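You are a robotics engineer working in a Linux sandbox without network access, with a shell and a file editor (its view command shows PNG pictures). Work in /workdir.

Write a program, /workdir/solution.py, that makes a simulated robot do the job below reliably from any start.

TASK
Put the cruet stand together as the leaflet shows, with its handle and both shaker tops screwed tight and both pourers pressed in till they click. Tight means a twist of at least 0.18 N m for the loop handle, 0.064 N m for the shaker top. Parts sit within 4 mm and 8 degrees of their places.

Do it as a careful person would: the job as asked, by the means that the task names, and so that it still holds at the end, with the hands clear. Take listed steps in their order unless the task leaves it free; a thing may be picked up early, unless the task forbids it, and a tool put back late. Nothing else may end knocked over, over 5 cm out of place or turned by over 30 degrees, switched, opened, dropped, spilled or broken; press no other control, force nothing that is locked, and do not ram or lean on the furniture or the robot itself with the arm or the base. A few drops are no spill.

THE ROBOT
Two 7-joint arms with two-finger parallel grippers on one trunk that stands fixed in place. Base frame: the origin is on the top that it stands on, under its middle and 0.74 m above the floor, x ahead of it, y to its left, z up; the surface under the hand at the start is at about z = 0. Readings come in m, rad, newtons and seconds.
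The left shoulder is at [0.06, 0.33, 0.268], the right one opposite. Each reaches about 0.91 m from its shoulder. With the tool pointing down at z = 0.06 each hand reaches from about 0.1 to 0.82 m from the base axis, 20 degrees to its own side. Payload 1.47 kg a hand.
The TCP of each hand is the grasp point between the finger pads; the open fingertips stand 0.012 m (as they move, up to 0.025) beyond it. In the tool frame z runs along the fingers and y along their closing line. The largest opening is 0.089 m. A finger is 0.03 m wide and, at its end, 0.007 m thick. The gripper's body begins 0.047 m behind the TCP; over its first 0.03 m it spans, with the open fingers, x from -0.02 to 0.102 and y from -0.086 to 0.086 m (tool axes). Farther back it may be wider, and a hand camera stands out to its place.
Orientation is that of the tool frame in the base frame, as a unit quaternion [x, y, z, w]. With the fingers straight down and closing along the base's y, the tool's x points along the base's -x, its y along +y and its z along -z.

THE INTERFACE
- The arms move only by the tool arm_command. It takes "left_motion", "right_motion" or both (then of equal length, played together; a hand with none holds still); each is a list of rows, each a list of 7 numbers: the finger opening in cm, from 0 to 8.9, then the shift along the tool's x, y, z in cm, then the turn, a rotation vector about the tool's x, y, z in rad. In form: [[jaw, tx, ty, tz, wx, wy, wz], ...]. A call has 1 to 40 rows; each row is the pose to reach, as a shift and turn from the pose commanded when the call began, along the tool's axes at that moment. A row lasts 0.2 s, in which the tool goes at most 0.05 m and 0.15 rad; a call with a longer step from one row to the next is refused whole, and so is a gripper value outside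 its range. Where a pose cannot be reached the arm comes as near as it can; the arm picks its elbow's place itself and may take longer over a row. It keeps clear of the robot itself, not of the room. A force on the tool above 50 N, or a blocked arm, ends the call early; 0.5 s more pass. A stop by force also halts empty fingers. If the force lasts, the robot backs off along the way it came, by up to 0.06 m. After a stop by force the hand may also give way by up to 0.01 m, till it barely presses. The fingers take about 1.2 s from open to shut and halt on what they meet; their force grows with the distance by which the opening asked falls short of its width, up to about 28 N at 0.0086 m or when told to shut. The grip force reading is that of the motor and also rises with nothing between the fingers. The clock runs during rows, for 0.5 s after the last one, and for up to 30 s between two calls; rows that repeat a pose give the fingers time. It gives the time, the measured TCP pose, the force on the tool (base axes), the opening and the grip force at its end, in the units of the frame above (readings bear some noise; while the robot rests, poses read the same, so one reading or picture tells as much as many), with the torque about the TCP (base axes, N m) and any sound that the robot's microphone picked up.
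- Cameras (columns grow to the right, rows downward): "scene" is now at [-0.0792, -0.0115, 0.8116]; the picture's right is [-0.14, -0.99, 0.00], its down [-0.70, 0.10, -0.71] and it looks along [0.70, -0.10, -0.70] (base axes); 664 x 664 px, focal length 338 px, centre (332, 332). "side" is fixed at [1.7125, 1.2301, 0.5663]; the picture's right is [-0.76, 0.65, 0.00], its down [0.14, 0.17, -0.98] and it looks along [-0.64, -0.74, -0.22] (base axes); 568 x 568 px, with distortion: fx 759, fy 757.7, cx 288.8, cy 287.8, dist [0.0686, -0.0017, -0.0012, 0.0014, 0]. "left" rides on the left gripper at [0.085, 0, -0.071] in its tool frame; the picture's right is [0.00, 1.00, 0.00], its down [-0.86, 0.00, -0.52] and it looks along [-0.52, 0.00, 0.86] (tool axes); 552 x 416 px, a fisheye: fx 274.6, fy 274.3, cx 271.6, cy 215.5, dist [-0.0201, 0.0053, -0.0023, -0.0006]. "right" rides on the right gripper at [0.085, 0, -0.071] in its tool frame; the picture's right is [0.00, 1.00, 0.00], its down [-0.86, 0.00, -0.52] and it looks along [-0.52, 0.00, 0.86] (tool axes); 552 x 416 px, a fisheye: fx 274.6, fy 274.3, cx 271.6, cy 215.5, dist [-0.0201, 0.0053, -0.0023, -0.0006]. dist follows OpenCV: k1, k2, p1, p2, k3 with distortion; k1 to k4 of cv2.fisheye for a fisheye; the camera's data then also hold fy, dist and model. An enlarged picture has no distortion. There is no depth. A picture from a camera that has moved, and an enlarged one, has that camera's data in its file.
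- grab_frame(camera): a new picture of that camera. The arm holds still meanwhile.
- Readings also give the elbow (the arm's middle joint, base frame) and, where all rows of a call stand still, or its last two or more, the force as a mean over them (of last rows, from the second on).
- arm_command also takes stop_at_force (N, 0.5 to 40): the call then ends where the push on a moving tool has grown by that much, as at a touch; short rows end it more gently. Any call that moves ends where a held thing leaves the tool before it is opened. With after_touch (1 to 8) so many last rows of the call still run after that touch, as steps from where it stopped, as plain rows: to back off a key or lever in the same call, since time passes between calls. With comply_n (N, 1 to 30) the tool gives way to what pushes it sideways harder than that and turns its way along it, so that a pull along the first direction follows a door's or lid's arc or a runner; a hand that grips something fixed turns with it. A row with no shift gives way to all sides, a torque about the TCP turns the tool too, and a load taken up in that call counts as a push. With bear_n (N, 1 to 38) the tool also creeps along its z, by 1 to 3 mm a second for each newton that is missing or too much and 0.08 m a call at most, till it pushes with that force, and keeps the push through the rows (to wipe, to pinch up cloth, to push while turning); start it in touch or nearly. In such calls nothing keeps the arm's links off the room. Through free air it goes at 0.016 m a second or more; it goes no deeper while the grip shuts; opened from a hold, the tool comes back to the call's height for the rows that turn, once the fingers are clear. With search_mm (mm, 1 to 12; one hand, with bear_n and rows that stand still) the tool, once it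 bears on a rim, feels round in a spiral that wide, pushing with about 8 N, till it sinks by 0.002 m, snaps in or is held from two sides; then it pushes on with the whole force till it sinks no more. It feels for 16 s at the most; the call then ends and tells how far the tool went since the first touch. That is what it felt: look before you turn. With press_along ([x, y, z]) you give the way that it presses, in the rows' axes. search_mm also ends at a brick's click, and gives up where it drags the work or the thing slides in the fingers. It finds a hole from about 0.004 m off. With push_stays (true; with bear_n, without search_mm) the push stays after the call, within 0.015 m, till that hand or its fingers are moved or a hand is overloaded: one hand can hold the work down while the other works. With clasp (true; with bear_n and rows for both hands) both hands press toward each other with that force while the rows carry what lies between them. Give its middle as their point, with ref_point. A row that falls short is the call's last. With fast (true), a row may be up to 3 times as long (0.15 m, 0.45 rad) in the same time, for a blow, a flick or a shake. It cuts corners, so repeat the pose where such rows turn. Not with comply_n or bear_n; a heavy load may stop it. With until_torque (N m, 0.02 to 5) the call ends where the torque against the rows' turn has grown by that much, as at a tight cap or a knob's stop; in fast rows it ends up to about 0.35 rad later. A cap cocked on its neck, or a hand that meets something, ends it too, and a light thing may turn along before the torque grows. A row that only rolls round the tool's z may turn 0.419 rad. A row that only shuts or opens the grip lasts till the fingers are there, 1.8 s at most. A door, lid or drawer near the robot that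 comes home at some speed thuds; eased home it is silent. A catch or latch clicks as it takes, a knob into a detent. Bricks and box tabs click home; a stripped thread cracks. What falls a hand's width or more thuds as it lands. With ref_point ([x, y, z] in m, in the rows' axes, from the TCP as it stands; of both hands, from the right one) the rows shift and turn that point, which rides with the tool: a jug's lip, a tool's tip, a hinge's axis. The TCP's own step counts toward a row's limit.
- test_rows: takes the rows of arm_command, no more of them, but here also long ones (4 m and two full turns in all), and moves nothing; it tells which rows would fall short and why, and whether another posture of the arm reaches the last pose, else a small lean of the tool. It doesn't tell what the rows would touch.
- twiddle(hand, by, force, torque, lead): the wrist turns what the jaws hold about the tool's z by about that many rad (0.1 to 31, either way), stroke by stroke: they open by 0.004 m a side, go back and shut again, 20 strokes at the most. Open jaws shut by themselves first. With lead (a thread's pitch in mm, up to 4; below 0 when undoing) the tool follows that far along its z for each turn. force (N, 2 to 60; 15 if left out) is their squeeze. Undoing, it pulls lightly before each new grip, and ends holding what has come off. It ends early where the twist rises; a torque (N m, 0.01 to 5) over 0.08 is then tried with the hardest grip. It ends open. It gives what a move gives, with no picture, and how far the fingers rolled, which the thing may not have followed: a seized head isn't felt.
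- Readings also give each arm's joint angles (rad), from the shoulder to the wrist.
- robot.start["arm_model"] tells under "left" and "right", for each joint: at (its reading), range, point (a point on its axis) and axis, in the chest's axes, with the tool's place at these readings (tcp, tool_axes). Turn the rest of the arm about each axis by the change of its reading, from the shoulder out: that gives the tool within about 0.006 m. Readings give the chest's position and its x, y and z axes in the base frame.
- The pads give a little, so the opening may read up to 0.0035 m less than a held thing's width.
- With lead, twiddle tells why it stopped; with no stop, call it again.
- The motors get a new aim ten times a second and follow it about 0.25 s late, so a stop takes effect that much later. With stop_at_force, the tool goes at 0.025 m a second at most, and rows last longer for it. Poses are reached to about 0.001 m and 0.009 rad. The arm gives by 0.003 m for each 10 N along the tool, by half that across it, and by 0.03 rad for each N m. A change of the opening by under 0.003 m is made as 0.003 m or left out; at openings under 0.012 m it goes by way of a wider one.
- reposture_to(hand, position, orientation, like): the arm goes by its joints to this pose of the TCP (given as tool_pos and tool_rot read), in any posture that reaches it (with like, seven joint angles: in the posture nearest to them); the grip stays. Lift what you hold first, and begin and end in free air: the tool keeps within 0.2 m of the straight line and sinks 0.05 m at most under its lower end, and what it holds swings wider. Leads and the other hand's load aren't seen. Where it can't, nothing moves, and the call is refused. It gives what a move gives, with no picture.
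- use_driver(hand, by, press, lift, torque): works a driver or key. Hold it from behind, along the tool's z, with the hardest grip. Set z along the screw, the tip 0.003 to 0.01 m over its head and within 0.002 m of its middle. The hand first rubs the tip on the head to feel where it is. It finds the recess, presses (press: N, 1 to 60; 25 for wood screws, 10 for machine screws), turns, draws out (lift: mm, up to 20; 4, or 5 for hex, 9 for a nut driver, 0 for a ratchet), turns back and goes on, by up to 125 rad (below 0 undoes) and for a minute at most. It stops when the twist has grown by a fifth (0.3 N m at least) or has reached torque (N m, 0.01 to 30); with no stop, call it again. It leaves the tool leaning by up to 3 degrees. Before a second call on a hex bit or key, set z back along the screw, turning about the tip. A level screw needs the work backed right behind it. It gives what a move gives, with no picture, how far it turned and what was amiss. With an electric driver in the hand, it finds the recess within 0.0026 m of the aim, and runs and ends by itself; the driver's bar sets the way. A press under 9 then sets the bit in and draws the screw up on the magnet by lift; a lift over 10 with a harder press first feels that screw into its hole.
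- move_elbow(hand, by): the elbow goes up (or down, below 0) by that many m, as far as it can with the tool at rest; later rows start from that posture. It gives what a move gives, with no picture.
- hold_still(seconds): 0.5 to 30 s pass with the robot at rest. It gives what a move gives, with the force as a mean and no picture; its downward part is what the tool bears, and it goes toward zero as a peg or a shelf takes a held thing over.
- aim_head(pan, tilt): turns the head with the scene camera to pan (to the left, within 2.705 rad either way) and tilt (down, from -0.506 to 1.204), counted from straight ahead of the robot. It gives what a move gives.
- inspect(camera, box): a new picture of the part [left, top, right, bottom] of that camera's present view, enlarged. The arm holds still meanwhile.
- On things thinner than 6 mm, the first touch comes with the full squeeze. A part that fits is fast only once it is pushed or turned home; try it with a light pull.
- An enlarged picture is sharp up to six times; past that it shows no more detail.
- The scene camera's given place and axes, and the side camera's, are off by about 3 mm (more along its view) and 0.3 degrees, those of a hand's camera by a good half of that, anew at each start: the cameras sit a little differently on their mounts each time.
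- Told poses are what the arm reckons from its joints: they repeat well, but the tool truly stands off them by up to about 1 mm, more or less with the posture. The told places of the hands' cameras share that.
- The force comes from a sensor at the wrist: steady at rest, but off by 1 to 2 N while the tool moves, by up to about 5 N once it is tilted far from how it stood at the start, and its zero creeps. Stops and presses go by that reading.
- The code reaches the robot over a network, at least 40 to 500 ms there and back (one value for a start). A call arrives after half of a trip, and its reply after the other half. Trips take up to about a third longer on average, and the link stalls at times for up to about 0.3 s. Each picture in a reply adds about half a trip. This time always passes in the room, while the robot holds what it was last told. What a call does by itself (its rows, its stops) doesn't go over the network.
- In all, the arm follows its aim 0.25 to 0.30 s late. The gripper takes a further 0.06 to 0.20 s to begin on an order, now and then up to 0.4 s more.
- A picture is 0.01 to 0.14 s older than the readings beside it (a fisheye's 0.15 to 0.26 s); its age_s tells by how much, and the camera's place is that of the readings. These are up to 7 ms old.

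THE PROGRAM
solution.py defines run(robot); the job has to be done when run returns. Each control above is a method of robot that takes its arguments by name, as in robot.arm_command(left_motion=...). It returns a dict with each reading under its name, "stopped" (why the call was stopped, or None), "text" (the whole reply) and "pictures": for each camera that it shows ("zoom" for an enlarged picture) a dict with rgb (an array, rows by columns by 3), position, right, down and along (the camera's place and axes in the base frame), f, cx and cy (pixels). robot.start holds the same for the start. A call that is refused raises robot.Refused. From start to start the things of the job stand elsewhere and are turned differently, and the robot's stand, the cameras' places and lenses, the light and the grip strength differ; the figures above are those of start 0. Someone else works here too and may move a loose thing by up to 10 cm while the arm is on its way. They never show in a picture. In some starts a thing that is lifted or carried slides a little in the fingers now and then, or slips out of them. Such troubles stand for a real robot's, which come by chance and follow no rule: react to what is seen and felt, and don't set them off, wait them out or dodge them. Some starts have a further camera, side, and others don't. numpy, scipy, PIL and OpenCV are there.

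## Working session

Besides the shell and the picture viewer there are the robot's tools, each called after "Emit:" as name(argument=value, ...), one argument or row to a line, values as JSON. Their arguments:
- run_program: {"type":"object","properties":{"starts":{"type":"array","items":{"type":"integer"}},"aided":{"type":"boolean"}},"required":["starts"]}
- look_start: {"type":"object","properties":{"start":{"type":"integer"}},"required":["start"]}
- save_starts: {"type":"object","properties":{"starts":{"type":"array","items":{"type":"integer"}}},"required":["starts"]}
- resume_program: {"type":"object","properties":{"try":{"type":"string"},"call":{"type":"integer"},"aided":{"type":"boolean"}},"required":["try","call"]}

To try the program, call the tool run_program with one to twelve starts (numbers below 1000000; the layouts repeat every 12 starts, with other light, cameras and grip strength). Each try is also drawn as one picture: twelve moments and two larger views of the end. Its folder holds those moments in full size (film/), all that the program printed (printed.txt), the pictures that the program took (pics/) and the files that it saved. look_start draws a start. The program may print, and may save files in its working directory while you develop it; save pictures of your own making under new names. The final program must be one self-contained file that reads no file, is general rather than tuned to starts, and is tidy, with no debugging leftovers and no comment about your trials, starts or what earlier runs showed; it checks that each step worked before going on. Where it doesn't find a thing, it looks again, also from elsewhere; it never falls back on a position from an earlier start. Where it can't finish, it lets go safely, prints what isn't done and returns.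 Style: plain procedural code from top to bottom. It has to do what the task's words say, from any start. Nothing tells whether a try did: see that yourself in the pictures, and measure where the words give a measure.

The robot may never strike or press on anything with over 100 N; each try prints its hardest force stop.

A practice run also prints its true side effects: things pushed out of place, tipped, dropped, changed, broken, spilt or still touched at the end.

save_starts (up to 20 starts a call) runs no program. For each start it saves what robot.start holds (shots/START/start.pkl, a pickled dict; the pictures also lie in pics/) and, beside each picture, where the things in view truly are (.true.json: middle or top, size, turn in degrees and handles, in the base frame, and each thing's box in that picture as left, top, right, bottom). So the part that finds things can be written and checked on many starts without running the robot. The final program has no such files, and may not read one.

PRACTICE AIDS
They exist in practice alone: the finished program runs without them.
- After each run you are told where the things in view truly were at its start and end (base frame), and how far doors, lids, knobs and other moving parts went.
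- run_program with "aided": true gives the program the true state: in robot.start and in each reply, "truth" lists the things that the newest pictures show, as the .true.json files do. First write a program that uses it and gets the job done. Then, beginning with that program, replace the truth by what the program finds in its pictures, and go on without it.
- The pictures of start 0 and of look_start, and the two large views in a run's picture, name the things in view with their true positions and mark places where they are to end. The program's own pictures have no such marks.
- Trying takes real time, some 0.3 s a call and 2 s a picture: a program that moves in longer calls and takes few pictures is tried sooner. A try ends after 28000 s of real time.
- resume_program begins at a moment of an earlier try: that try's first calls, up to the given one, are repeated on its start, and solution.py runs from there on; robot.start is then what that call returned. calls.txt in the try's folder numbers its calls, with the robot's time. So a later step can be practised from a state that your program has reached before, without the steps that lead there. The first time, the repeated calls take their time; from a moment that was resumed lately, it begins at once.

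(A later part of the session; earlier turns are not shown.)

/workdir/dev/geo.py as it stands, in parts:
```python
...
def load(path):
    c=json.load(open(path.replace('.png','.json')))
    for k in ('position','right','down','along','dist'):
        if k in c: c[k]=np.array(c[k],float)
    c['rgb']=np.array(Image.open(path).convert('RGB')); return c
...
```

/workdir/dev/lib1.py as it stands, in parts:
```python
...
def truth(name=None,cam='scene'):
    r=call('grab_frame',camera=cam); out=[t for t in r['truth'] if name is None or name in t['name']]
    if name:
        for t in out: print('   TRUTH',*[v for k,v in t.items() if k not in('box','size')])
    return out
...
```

```bash
cd /workdir; sed -e 's/left joints allow.*//; s/right joints allow.*//' runs/020_start4/printed.txt | awk '$1>=300 || $1 !~ /^[0-9]+$/' | tail -75 | cut -c1-220; ls runs/020_start4 runs/020_start4/film; cat dev/off.py dev/geo.py dev/mont.py
```

```text
409 fit_top<run l [541.4, -36.9, 92.5, -0.0, 30.1] F[1.7, -0.5, 0.0] T0.0 w31.9 g28 
411 set_jaws<fit_top l [541.4, -36.9, 92.7, 0.1, 30.3] F[0.5, 0.0, 0.0] T0.01 w40.0 g0 
414 fit_top<run l [540.6, -36.8, 92.1, 110.0, 30.1] F[-0.1, 0.7, -0.5] T-0.01 w40.0 g0 
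416 set_jaws<fit_top l [540.9, -36.3, 91.8, 110.0, 30.1] F[-0.1, 0.9, -0.3] T-0.01 w31.6 g27 
417 fit_top<run l [541.5, -37.8, 92.0, 109.8, 30.6] F[-2.9, 3.2, 12.4] T-0.01 w31.6 g28 
421 fit_top<run l [542.3, -37.0, 91.0, 0.2, 30.0] F[1.7, 0.9, 11.3] T0.01 w31.6 g28 
422 fit_top<run l [541.2, -37.1, 91.5, -0.0, 30.2] F[1.2, -0.4, -0.2] T0.01 w31.6 g28 
424 set_jaws<fit_top l [541.2, -37.1, 91.7, -0.0, 30.2] F[0.4, -0.2, -0.3] T0.0 w40.3 g0 
428 fit_top<run l [540.7, -36.8, 91.1, 109.9, 29.7] F[-0.4, 0.9, -0.7] T0.01 w40.3 g0 
430 set_jaws<fit_top l [541.0, -36.8, 91.3, 109.9, 29.7] F[-0.2, 0.9, -0.4] T0.0 w31.6 g28 
431 fit_top<run l [542.1, -37.9, 91.3, 109.7, 30.3] F[-2.6, 2.4, 11.8] T-0.01 w31.6 g28 
434 fit_top<run l [541.8, -37.0, 89.9, 0.0, 30.0] F[-0.3, 0.9, 9.7] T0.06 w31.6 g28 
437 fit_top<run l [541.2, -36.4, 92.1, -0.0, 30.1] F[0.3, -0.3, 0.3] T0.0 w31.6 g27 
439 set_jaws<fit_top l [541.2, -36.6, 91.0, -0.0, 30.0] F[0.4, 0.0, 0.1] T0.02 w39.5 g0 
442 fit_top<run l [541.5, -36.5, 90.9, 109.8, 30.2] F[-0.3, 0.7, -0.1] T0.01 w39.5 g0 
444 set_jaws<fit_top l [541.6, -36.5, 90.9, 109.7, 30.1] F[-0.4, 0.5, -0.4] T0.02 w31.9 g28 
445 fit_top<run l [541.8, -37.9, 91.0, 109.7, 30.4] F[-2.2, 2.9, 12.0] T-0.02 w31.9 g28 
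449 fit_top<run l [541.8, -36.6, 89.7, 0.3, 29.7] F[-0.8, 1.3, 11.8] T0.02 w31.9 g28 
450 fit_top<run l [540.9, -36.6, 90.0, 0.0, 29.9] F[0.5, -0.3, -0.2] T0.01 w31.9 g28 
452 set_jaws<fit_top l [540.8, -36.4, 90.6, 0.0, 29.9] F[0.5, -0.1, -0.1] T0.02 w40.0 g0 
456 fit_top<run l [541.1, -35.9, 90.0, 110.2, 30.1] F[-0.2, 0.4, -0.5] T0.01 w40.0 g0 
457 set_jaws<fit_top l [540.9, -35.9, 89.8, 110.2, 30.1] F[-0.3, 0.7, -0.4] T0.0 w31.6 g28 
458 fit_top<run l [541.4, -38.3, 90.0, 109.9, 30.2] F[-2.1, 2.8, 11.8] T-0.01 w31.6 g27 
462 fit_top<run l [541.8, -37.8, 88.3, 0.1, 29.5] F[1.7, -0.8, 10.3] T0.05 w31.6 g28 
471 fit_top<run l [541.4, -36.4, 88.8, -0.0, 29.7] F[2.1, -0.4, -0.1] T0.03 w31.6 g28 
473 set_jaws<fit_top l [541.3, -36.6, 89.7, -0.2, 30.1] F[0.7, 0.2, 0.3] T0.04 w40.3 g0 
   TWIST 770.0 0.001666666666666667
484 fit_top<run l [541.1, -36.4, 88.9, 109.7, 30.0] F[-0.3, 0.7, -0.4] T0.01 w40.3 g0 
486 set_jaws<fit_top l [541.0, -36.5, 88.7, 109.7, 30.0] F[-0.1, 0.6, -0.4] T0.0 w31.6 g28 
487 fit_top<run l [542.0, -38.1, 88.8, 109.7, 30.3] F[-2.5, 3.4, 11.9] T-0.01 w31.6 g28 
491 fit_top<run l [542.9, -37.1, 87.9, 0.1, 29.5] F[0.3, 1.0, 11.0] T0.05 w31.6 g28 
500 fit_top<run l [541.0, -36.7, 88.3, -0.0, 29.5] F[2.2, -0.5, -0.1] T0.03 w31.6 g29 
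501 set_jaws<fit_top l [541.0, -36.8, 88.2, -0.1, 30.1] F[0.6, 0.1, 0.2] T0.04 w39.5 g0 
   TWIST 880.0 -0.010000000000000002
512 fit_top<run l [540.6, -36.4, 88.6, 109.8, 30.0] F[-0.1, 1.0, -0.5] T-0.01 w39.5 g0 
514 set_jaws<fit_top l [540.9, -36.4, 88.7, 109.8, 30.0] F[0.2, 0.7, -0.5] T-0.02 w31.9 g28 
515 fit_top<run l [542.1, -38.2, 88.8, 109.7, 30.3] F[-2.6, 3.3, 12.1] T-0.01 w31.9 g28 
519 fit_top<run l [542.7, -37.6, 88.1, 0.2, 29.3] F[2.3, -0.5, 10.3] T0.06 w31.9 g27 
528 fit_top<run l [541.3, -36.8, 88.6, 0.1, 30.0] F[1.4, -0.3, -0.1] T0.01 w31.9 g28 
530 set_jaws<fit_top l [541.2, -36.9, 88.6, 0.1, 30.0] F[0.5, -0.1, -0.2] T0.01 w40.0 g0 
   TWIST 990.0 0.021666666666666664
538 set_jaws<release l [541.2, -36.9, 88.5, 0.1, 30.0] F[0.6, -0.2, 0.0] T0.01 w44.0 g0 
540 release<fit_top l [541.1, -36.3, 147.2, 0.3, 29.4] F[3.4, -0.3, -3.2] T0.09 w44.0 g0 
   LOOK top 1 [540.0, -37.0, 58.0, 138.0, 0.0]
   LOOK salt [540.0, -37.0, 8.0, -151.0, 0.0]
   present [[5, 0], [5, -20], [7, -40]]
Traceback (most recent call last):
  File "solution.py", line 782, in run
    fit_top('top 2', 'pepper')
    ~~~~~~~^^^^^^^^^^^^^^^^^^^
  File "solution.py", line 685, in fit_top
    present(hand, lambda: len(stroke_range(hand, name, shaker)), 7)
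    ~~~~~~~^^^^^^^^^^^^^^^^^^^^^^^^^^^^^^^^^^^^^^^^^^^^^^^^^^^^^^^^
  File "solution.py", line 574, in present
    turn_stand(hand, by / np.ceil(by / 130))
    ~~~~~~~~~~^^^^^^^^^^^^^^^^^^^^^^^^^^^^^^
  File "solution.py", line 544, in turn_stand
    take(hand, 'handle', lambda pose: np.array([g for g in grips(hand, 'handle', pose, 0) if g[3] - by > middle_yaw(hand, g) - 160]))
    ~~~~^^^^^^^^^^^^^^^^^^^^^^^^^^^^^^^^^^^^^^^^^^^^^^^^^^^^^^^^^^^^^^^^^^^^^^^^^^^^^^^^^^^^^^^^^^^^^^^^^^^^^^^^^^^^^^^^^^^^^^^^^^^^^
  File "solution.py", line 489, in take
    use(hand)
    ~~~^^^^^^
  File "solution.py", line 369, in use
    park(hand)
    ~~~~^^^^^^
  File "solution.py", line 362, in park
    travel(hand, rest_pose(hand))
    ~~~~~~^^^^^^^^^^^^^^^^^^^^^^^
  File "solution.py", line 352, in travel
    raise RuntimeError(f'the {hand} hand finds no free way')
RuntimeError: the left hand finds no free way
runs/020_start4:
calls.txt
film
film.png
pics
printed.txt
solution.py

runs/020_start4/film:
00_0s.png
01_30s.png
02_59s.png
03_77s.png
04_118s.png
05_174s.png
06_239s.png
07_294s.png
08_355s.png
09_414s.png
10_487s.png
11_541s.png
import pickle,types,numpy as np,json
np.set_printoptions(precision=1,suppress=True,linewidth=220)
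G={}
for f in ('1_head','2_arm'): exec(open(f'/workdir/dev/p/{f}.py').read(),G)
globals().update(G)
def setup(s):
    st=pickle.load(open(f'/workdir/shots/{s}/start.pkl','rb')); begin(types.SimpleNamespace(start=st)); return st
def wedge(x0): return np.array([[x0-u*0.53,y,u] for u in range(0,266,12) for y in range(-480,330,12)])
import numpy as np, json, cv2
from PIL import Image
def load(path):
    c=json.load(open(path.replace('.png','.json')))
    for k in ('position','right','down','along','dist'):
        if k in c: c[k]=np.array(c[k],float)
    c['rgb']=np.array(Image.open(path).convert('RGB')); return c
def proj(cam,P):
    d=np.asarray(P,float)-cam['position']; x,y,z=d@cam['right'],d@cam['down'],d@cam['along']
    if cam.get('model')=='fisheye':
        rr=np.hypot(x,y)+1e-12; th=np.arctan2(rr,z); k=cam['dist']
        td=th*(1+k[0]*th**2+k[1]*th**4+k[2]*th**6+k[3]*th**8)
        return np.stack([cam['cx']+cam['f']*td*x/rr,cam['cy']+cam['fy']*td*y/rr],-1)
    return np.stack([cam['cx']+cam['f']*x/z,cam['cy']+cam.get('fy',cam['f'])*y/z],-1)
def rect(cam,o,eu,ev,ur,vr,res,step=10,gain=1):
    us=np.arange(ur[0],ur[1],res); vs=np.arange(vr[1],vr[0],-res)
    U,V=np.meshgrid(us,vs); P=np.array(o)+U[...,None]*1e-3*np.array(eu)+V[...,None]*1e-3*np.array(ev)
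    uv=proj(cam,P).astype(np.float32)
    im=cv2.remap(cam['rgb'],uv[...,0],uv[...,1],cv2.INTER_CUBIC)
    im=np.clip(im*float(gain),0,255).astype(np.uint8)
    ov=im.copy()
    for u in range(int(np.ceil(ur[0]/step))*step,int(ur[1]),step):
        x=int(round((u-ur[0])/res)); cv2.line(ov,(x,0),(x,im.shape[0]),(0,255,255),1)
    for v in range(int(np.ceil(vr[0]/step))*step,int(vr[1]),step):
        y=int(round((vr[1]-v)/res)); cv2.line(ov,(0,y),(im.shape[1],y),(0,255,255),1)
    im=cv2.addWeighted(im,0.7,ov,0.3,0)
    for u in range(int(np.ceil(ur[0]/step))*step,int(ur[1]),step):
        x=int(round((u-ur[0])/res)); cv2.putText(im,str(u),(x+1,10),0,0.35,(255,0,255))
    for v in range(int(np.ceil(vr[0]/step))*step,int(vr[1]),step):
        y=int(round((vr[1]-v)/res)); cv2.putText(im,str(v),(1,y-1),0,0.35,(255,0,255))
    return im
def vert(cam,xy,ur,vr,res,**k):
    o=np.array([xy[0],xy[1],0.]); d=o-cam['position']; d[2]=0; d/=np.linalg.norm(d)
    return rect(cam,o,[d[1],-d[0],0],[0,0,1],ur,vr,res,**k)
def hcat(ims):
    H=max(i.shape[0] for i in ims); return np.hstack([np.pad(i,((0,H-i.shape[0]),(0,4),(0,0))) for i in ims])
def vcat(ims):
    W=max(i.shape[1] for i in ims); return np.vstack([np.pad(i,((0,4),(0,W-i.shape[1]),(0,0))) for i in ims])
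def save(p,im): Image.fromarray(im).save(p)
import sys,glob
from PIL import Image, ImageDraw
out=sys.argv[1]; cols=int(sys.argv[2]); sz=int(sys.argv[3]); fs=sys.argv[4:]
rows=(len(fs)+cols-1)//cols
im=Image.new('RGB',(cols*sz,rows*sz))
for i,f in enumerate(fs):
    a=Image.open(f).convert('RGB'); k=sz/max(a.size); a=a.resize((int(a.size[0]*k),int(a.size[1]*k)),Image.LANCZOS)
    ImageDraw.Draw(a).text((2,2),'/'.join(f.split('/')[-3:]).replace('/pics','').replace('.png',''),fill=(255,0,255))
    im.paste(a,((i%cols)*sz,(i//cols)*sz))
im.save(out)
```

View /workdir/runs/020_start4/film.png

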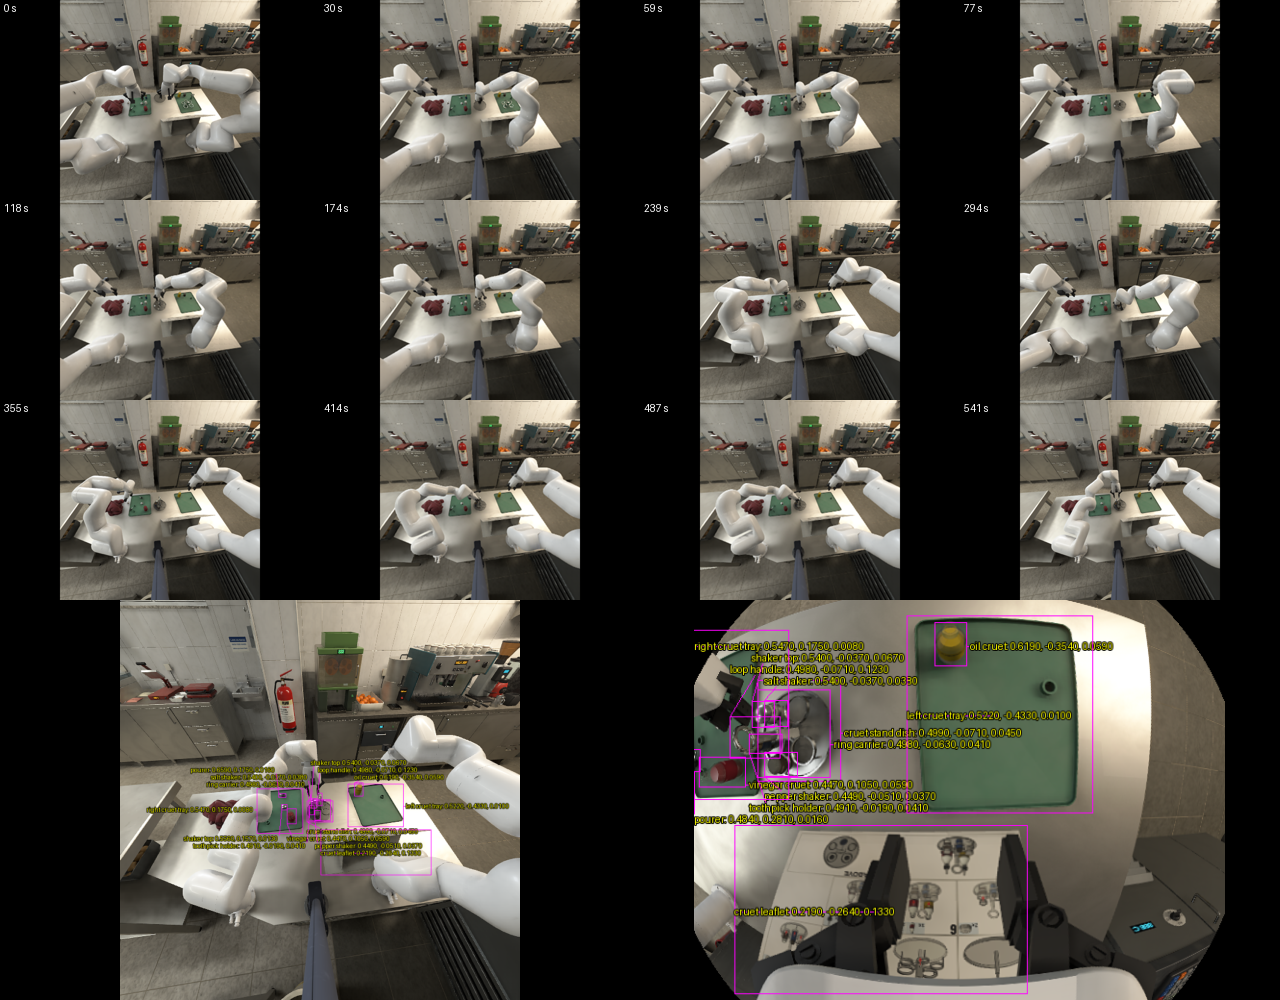

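```bash
cd /workdir; ls runs/020_start4/pics | grep png | tr '\n' ' '; grep -n "LOOK\|take\|seat \|present\|stroke" runs/020_start4/printed.txt | grep -v "^[0-9]*:[0-9]" | cut -c1-150; ls -la --time-style=full-iso runs/020_start4 runs/020_start4/pics | head -20
```

```text
000_left.png 000_right.png 000_scene.png 000_side.png 003_left.png 006_right.png 008_zoom.png 009_scene.png 011_zoom.png 012_scene.png 024_zoom.png 025_scene.png 027_zoom.png 028_scene.png 036_zoom.png 037_scene.png 043_zoom.png 044_scene.png 048_zoom.png 049_scene.png 057_zoom.png 058_scene.png 133_zoom.png 134_scene.png 139_zoom.png 140_scene.png 149_zoom.png 150_scene.png 155_zoom.png 156_scene.png 161_zoom.png 162_scene.png 171_zoom.png 172_scene.png 177_zoom.png 178_scene.png 186_zoom.png 187_scene.png 196_zoom.png 197_scene.png 202_zoom.png 203_scene.png 207_zoom.png 208_scene.png 215_zoom.png 216_scene.png 316_zoom.png 317_scene.png 3:   take dish [627.0, -84.0, 75.0, -168.0, 0.0] 40.0
5:   LOOK dish [584.0, -158.0, 0.0, -80.0, 0.0]
6:   take dish [584.0, -158.0, 75.0, -170.0, 0.0] 40.0
8:   LOOK dish [584.0, -158.0, 0.0, -80.0, 0.0]
18:   LOOK dish [500.0, -70.0, 0.0, -81.0, 0.0]
19:   take carrier [458.0, -416.0, 72.0, -177.0, 0.0] 40.0
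21:   LOOK carrier [458.5, -416.4, 4.0, 93.0, 0.0]
27:   LOOK dish [500.0, -70.0, 0.0, -81.0, 0.0]
30:   seat -0.10019618753501902
33:   LOOK dish [500.0, -70.0, 0.0, -81.0, 0.0]
34:   LOOK carrier [500.3, -69.4, 6.0, -171.0, 0.0]
35:   take handle [566.0, -511.0, 80.0, -267.0, 0.0] 40.0
38:   LOOK handle [566.0, -511.0, 4.0, 93.0, 0.0]
44:   LOOK dish [500.0, -70.0, 0.0, -81.0, 0.0]
45:   LOOK carrier [500.3, -69.4, 6.0, -171.0, 0.0]
48:   seat -0.20027548347246693
107:   LOOK dish [500.0, -71.0, 0.0, -80.0, 0.0]
108:   LOOK carrier [499.3, -70.4, 6.0, -171.0, 0.0]
109:   LOOK handle [500.0, -71.0, 74.0, -156.0, 0.0]
110:   present [[5, 0]]
113:   take holder [637.0, 100.0, 68.0, 190.0, 30.0] 32.8
116:   LOOK holder [637.0, 100.0, 4.0, 90.0, 0.0]
124:   LOOK dish [500.0, -71.0, 0.0, -80.0, 0.0]
125:   LOOK carrier [499.3, -70.4, 6.0, -171.0, 0.0]
128:   seat 0.003031134619675413
131:   LOOK holder [491.0, -19.0, 6.0, -50.0, 0.0]
132:   present [[5, 0]]
135:   take pepper [623.0, -433.0, 68.0, -200.0, -20.0] 17.7
138:   LOOK pepper [623.0, -433.0, 4.0, 93.0, 0.0]
146:   LOOK dish [500.0, -71.0, 0.0, -80.0, 0.0]
147:   LOOK carrier [499.3, -70.4, 6.0, -171.0, 0.0]
150:   seat 0.0012716875427543073
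153:   LOOK pepper [449.0, -51.0, 6.0, -56.0, 0.0]
154:   present [[5, 0]]
158:   take salt [547.0, 105.0, 68.0, 160.0, -30.0] 24.1
161:   LOOK salt [547.0, 105.0, 4.0, 90.0, 0.0]
170:   LOOK dish [500.0, -70.0, 0.0, -80.0, 0.0]
171:   LOOK carrier [499.3, -70.4, 6.0, -171.0, 0.0]
174:   seat 0.09948098871440436
177:   LOOK salt [541.0, -37.0, 6.0, 120.0, 0.0]
178:   present [[7, 0]]
179:   stroke 110.0 110.0 30.0
180:   take top 1 [591.0, 345.0, 30.0, 270.0, 30.0] 13.5
184:   LOOK top 1 [591.0, 345.0, 0.0, -152.0, 0.0]
191:   LOOK salt [541.0, -37.0, 6.0, 120.0, 0.0]
195:   seat -0.00047890693412000473
253:   LOOK top 1 [540.0, -37.0, 58.0, 138.0, 0.0]
254:   LOOK salt [540.0, -37.0, 8.0, -151.0, 0.0]
255:   present [[5, 0], [5, -20], [7, -40]]
265:    present(hand, lambda: len(stroke_range(hand, name, shaker)), 7)
267:  File "solution.py", line 574, in present
271:    take(hand, 'handle', lambda pose: np.array([g for g in grips(hand, 'handle', pose, 0) if g[3] - by > middle_yaw(hand, g) - 160]))
273:  File "solution.py", line 489, in take
runs/020_start4:
total 1344
drwxr-xr-x  4 agent agent    4096 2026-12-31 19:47:30.702355966 +0000 .
drwxr-xr-x 43 agent agent    4096 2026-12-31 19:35:56.754334510 +0000 ..
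-rw-r--r--  1 agent agent    6510 1970-01-01 00:00:00.000000000 +0000 calls.txt
drwxr-xr-x  2 agent agent    4096 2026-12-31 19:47:30.614355963 +0000 film
-rw-r--r--  1 agent agent 1272137 1970-01-01 00:00:00.000000000 +0000 film.png
drwxr-xr-x  2 agent agent    4096 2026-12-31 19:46:57.027334700 +0000 pics
-rw-r--r--  1 agent agent   36153 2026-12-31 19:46:58.198354961 +0000 printed.txt
-rw-r--r--  1 agent agent   34459 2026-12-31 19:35:56.760160101 +0000 solution.py

runs/020_start4/pics:
total 23808
drwxr-xr-x 2 agent agent   4096 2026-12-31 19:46:57.027334700 +0000 .
drwxr-xr-x 4 agent agent   4096 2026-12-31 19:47:30.702355966 +0000 ..
-rw-r--r-- 1 agent agent    274 1970-01-01 00:00:00.000000000 +0000 000_left.json
-rw-r--r-- 1 agent agent 311367 1970-01-01 00:00:00.000000000 +0000 000_left.png
-rw-r--r-- 1 agent agent    273 1970-01-01 00:00:00.000000000 +0000 000_right.json
-rw-r--r-- 1 agent agent 343924 1970-01-01 00:00:00.000000000 +0000 000_right.png
-rw-r--r-- 1 agent agent    199 1970-01-01 00:00:00.000000000 +0000 000_scene.json
```

```bash
cd /workdir; python3 dev/mont.py /tmp/m.png 5 330 $(ls runs/020_start4/pics/*_zoom.png)
```

```text
(no output)
```

View /tmp/m.png

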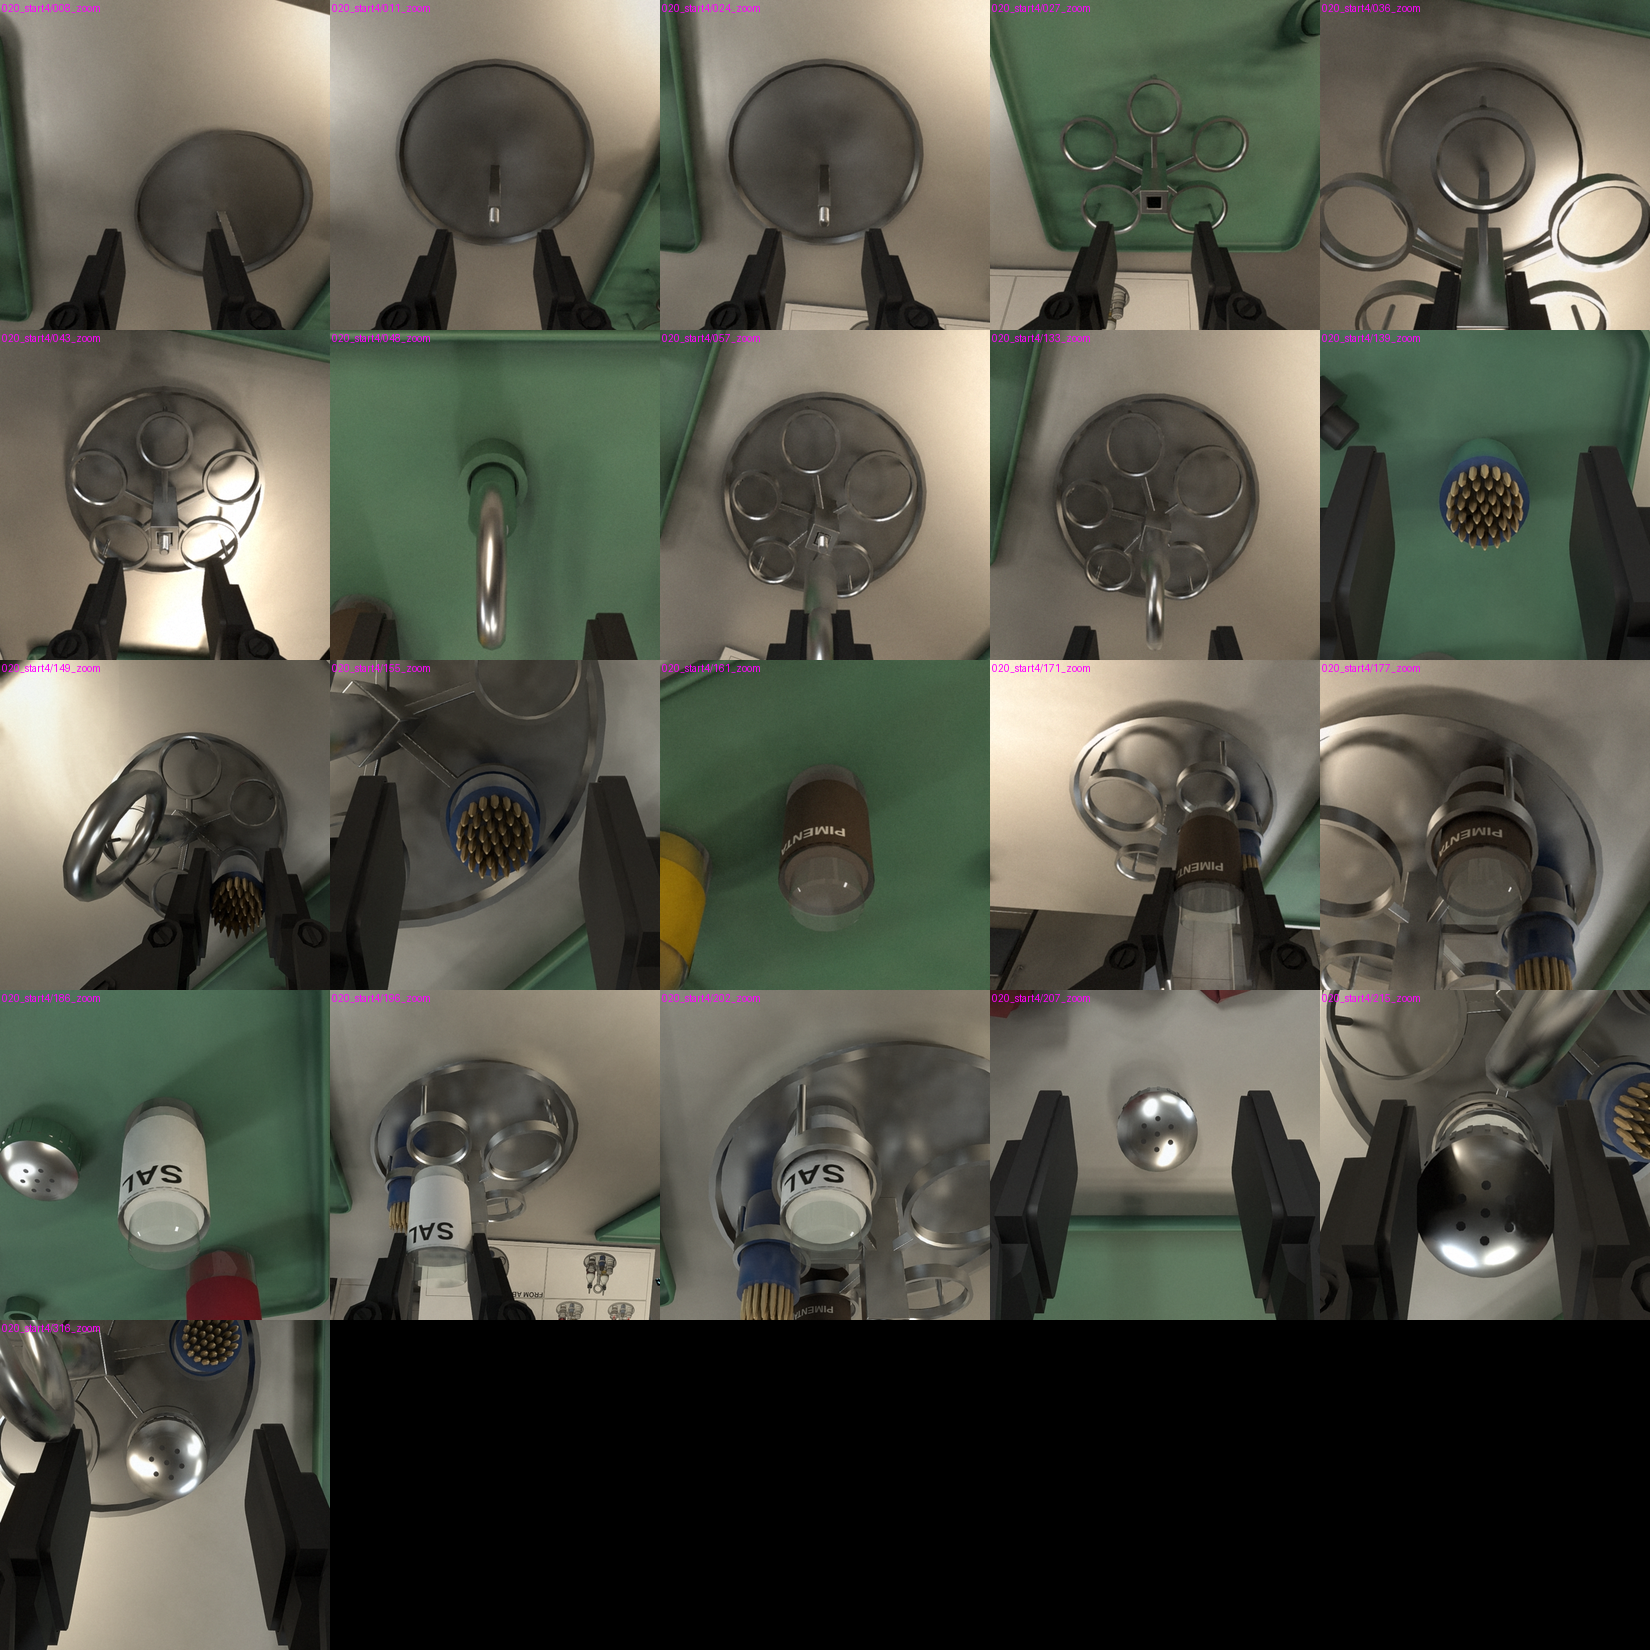

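```bash
cd /workdir; tail -12 runs/020_start4/calls.txt; sed -e 's/left joints allow.*//; s/right joints allow.*//' runs/020_start4/printed.txt | sed -n '9,16p;96,106p' | cut -c1-200; grep -n "joints allow" runs/020_start4/printed.txt | tail -3 | cut -c1-330; python3 - <<'E'
import pickle,glob,json
for s in range(12):
    T=pickle.load(open(f'runs/019_start{s}/truth.pkl','rb'))
    if s==0: print(type(T), len(T), T.keys() if isinstance(T,dict) else type(T[0]))
E
```

```text
273 528.3 s arm_command
274 529.7 s arm_command
275 530.9 s hold_still
276 532.2 s hold_still
277 533.4 s hold_still
278 534.7 s hold_still
279 535.9 s hold_still
280 537.2 s hold_still
281 538.4 s arm_command
282 540.3 s arm_command
283 540.8 s inspect
284 541.1 s grab_frame
19 take<place_dish r [584.3, -158.3, 119.4, -169.8, -0.2] F[-0.3, 0.1, -0.1] T0.0 w40.3 g0 
22 take<place_dish r [584.3, -157.8, 74.9, -169.9, -0.2] F[0.0, -0.1, -0.1] T0.0 w40.3 g0 
24 set_jaws<take r [584.4, -157.8, 75.1, -169.9, -0.2] F[0.3, -0.1, 0.2] T0.02 w8.1 g28 
25 place_dish<run r [584.2, -158.5, 85.1, -169.8, 0.0] F[-0.1, -0.2, -4.8] T0.0 w8.1 g27 
28 place_dish<run r [499.5, -69.9, 85.3, -169.8, 0.1] F[-0.1, -0.2, -4.8] T0.01 w8.1 g28 
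29 seat<place_dish r [500.6, -70.0, 81.1, -169.8, 0.0] F[0.1, -0.4, -4.7] T0.0 w8.1 g28 
30 seat<place_dish r [500.6, -69.9, 75.1, -170.4, -0.1] F[-0.2, -0.3, -3.2] T0.0 w8.1 g28 
32 set_jaws<release r [500.5, -70.0, 75.0, -170.4, -0.1] F[0.1, -0.4, 0.0] T0.0 w39.5 g0 
213 set_jaws<fit_handle r [500.1, -70.3, 150.4, -151.0, -0.3] F[0.9, 0.7, -0.7] T0.06 w8.1 g28 
214 fit_handle<run r [500.1, -70.4, 150.3, -151.0, -0.2] F[-1.6, -0.9, 4.3] T0.08 w8.1 g28 
215 fit_handle<run r [500.0, -70.4, 150.3, -155.9, -0.2] F[-1.3, 0.2, -0.3] T-0.08 w8.1 g28 
217 push<fit_handle r [500.0, -70.5, 150.3, -155.8, -0.1] F[-8.9, -4.7, 16.9] T-0.08 w8.1 g28 
218 push<fit_handle r [500.0, -70.5, 150.2, -155.8, 0.0] F[-0.5, -0.4, 9.9] T-0.07 w8.1 g28 
219 push<fit_handle r [499.9, -70.5, 150.2, -155.7, 0.2] F[-3.5, -2.2, 14.4] T-0.06 w8.1 g28 
220 push<fit_handle r [499.8, -70.6, 150.1, -155.8, 0.4] F[-1.9, -0.9, 15.2] T-0.04 w8.1 g27 
222 fit_handle<run r [499.9, -70.7, 150.3, -156.7, 0.5] F[-1.7, -0.5, 1.0] T-0.16 w8.1 g28 
224 fit_handle<run r [499.8, -70.6, 150.5, -156.5, 0.3] F[-1.7, -1.4, -3.4] T-0.01 w8.1 g28 
227 set_jaws<release r [500.0, -70.4, 149.2, -156.5, 0.3] F[-0.1, 0.0, -0.7] T0.01 w39.5 g0 
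229 release<fit_handle r [499.7, -70.2, 208.9, -156.5, 0.3] F[-0.1, 0.0, -0.5] T0.01 w39.5 g0 
249:530 set_jaws<fit_top l [541.2, -36.9, 88.6, 0.1, 30.0] F[0.5, -0.1, -0.2] T0.01 w40.0 g0 left joints allow a turn about the tool's z of: [0.698, -5.585]
251:538 set_jaws<release l [541.2, -36.9, 88.5, 0.1, 30.0] F[0.6, -0.2, 0.0] T0.01 w44.0 g0 left joints allow a turn about the tool's z of: [0.698, -5.585]
252:540 release<fit_top l [541.1, -36.3, 147.2, 0.3, 29.4] F[3.4, -0.3, -3.2] T0.09 w44.0 g0 left joints allow a turn about the tool's z of: [0.0, 0.0]
<class 'list'> 9 <class 'list'>
```

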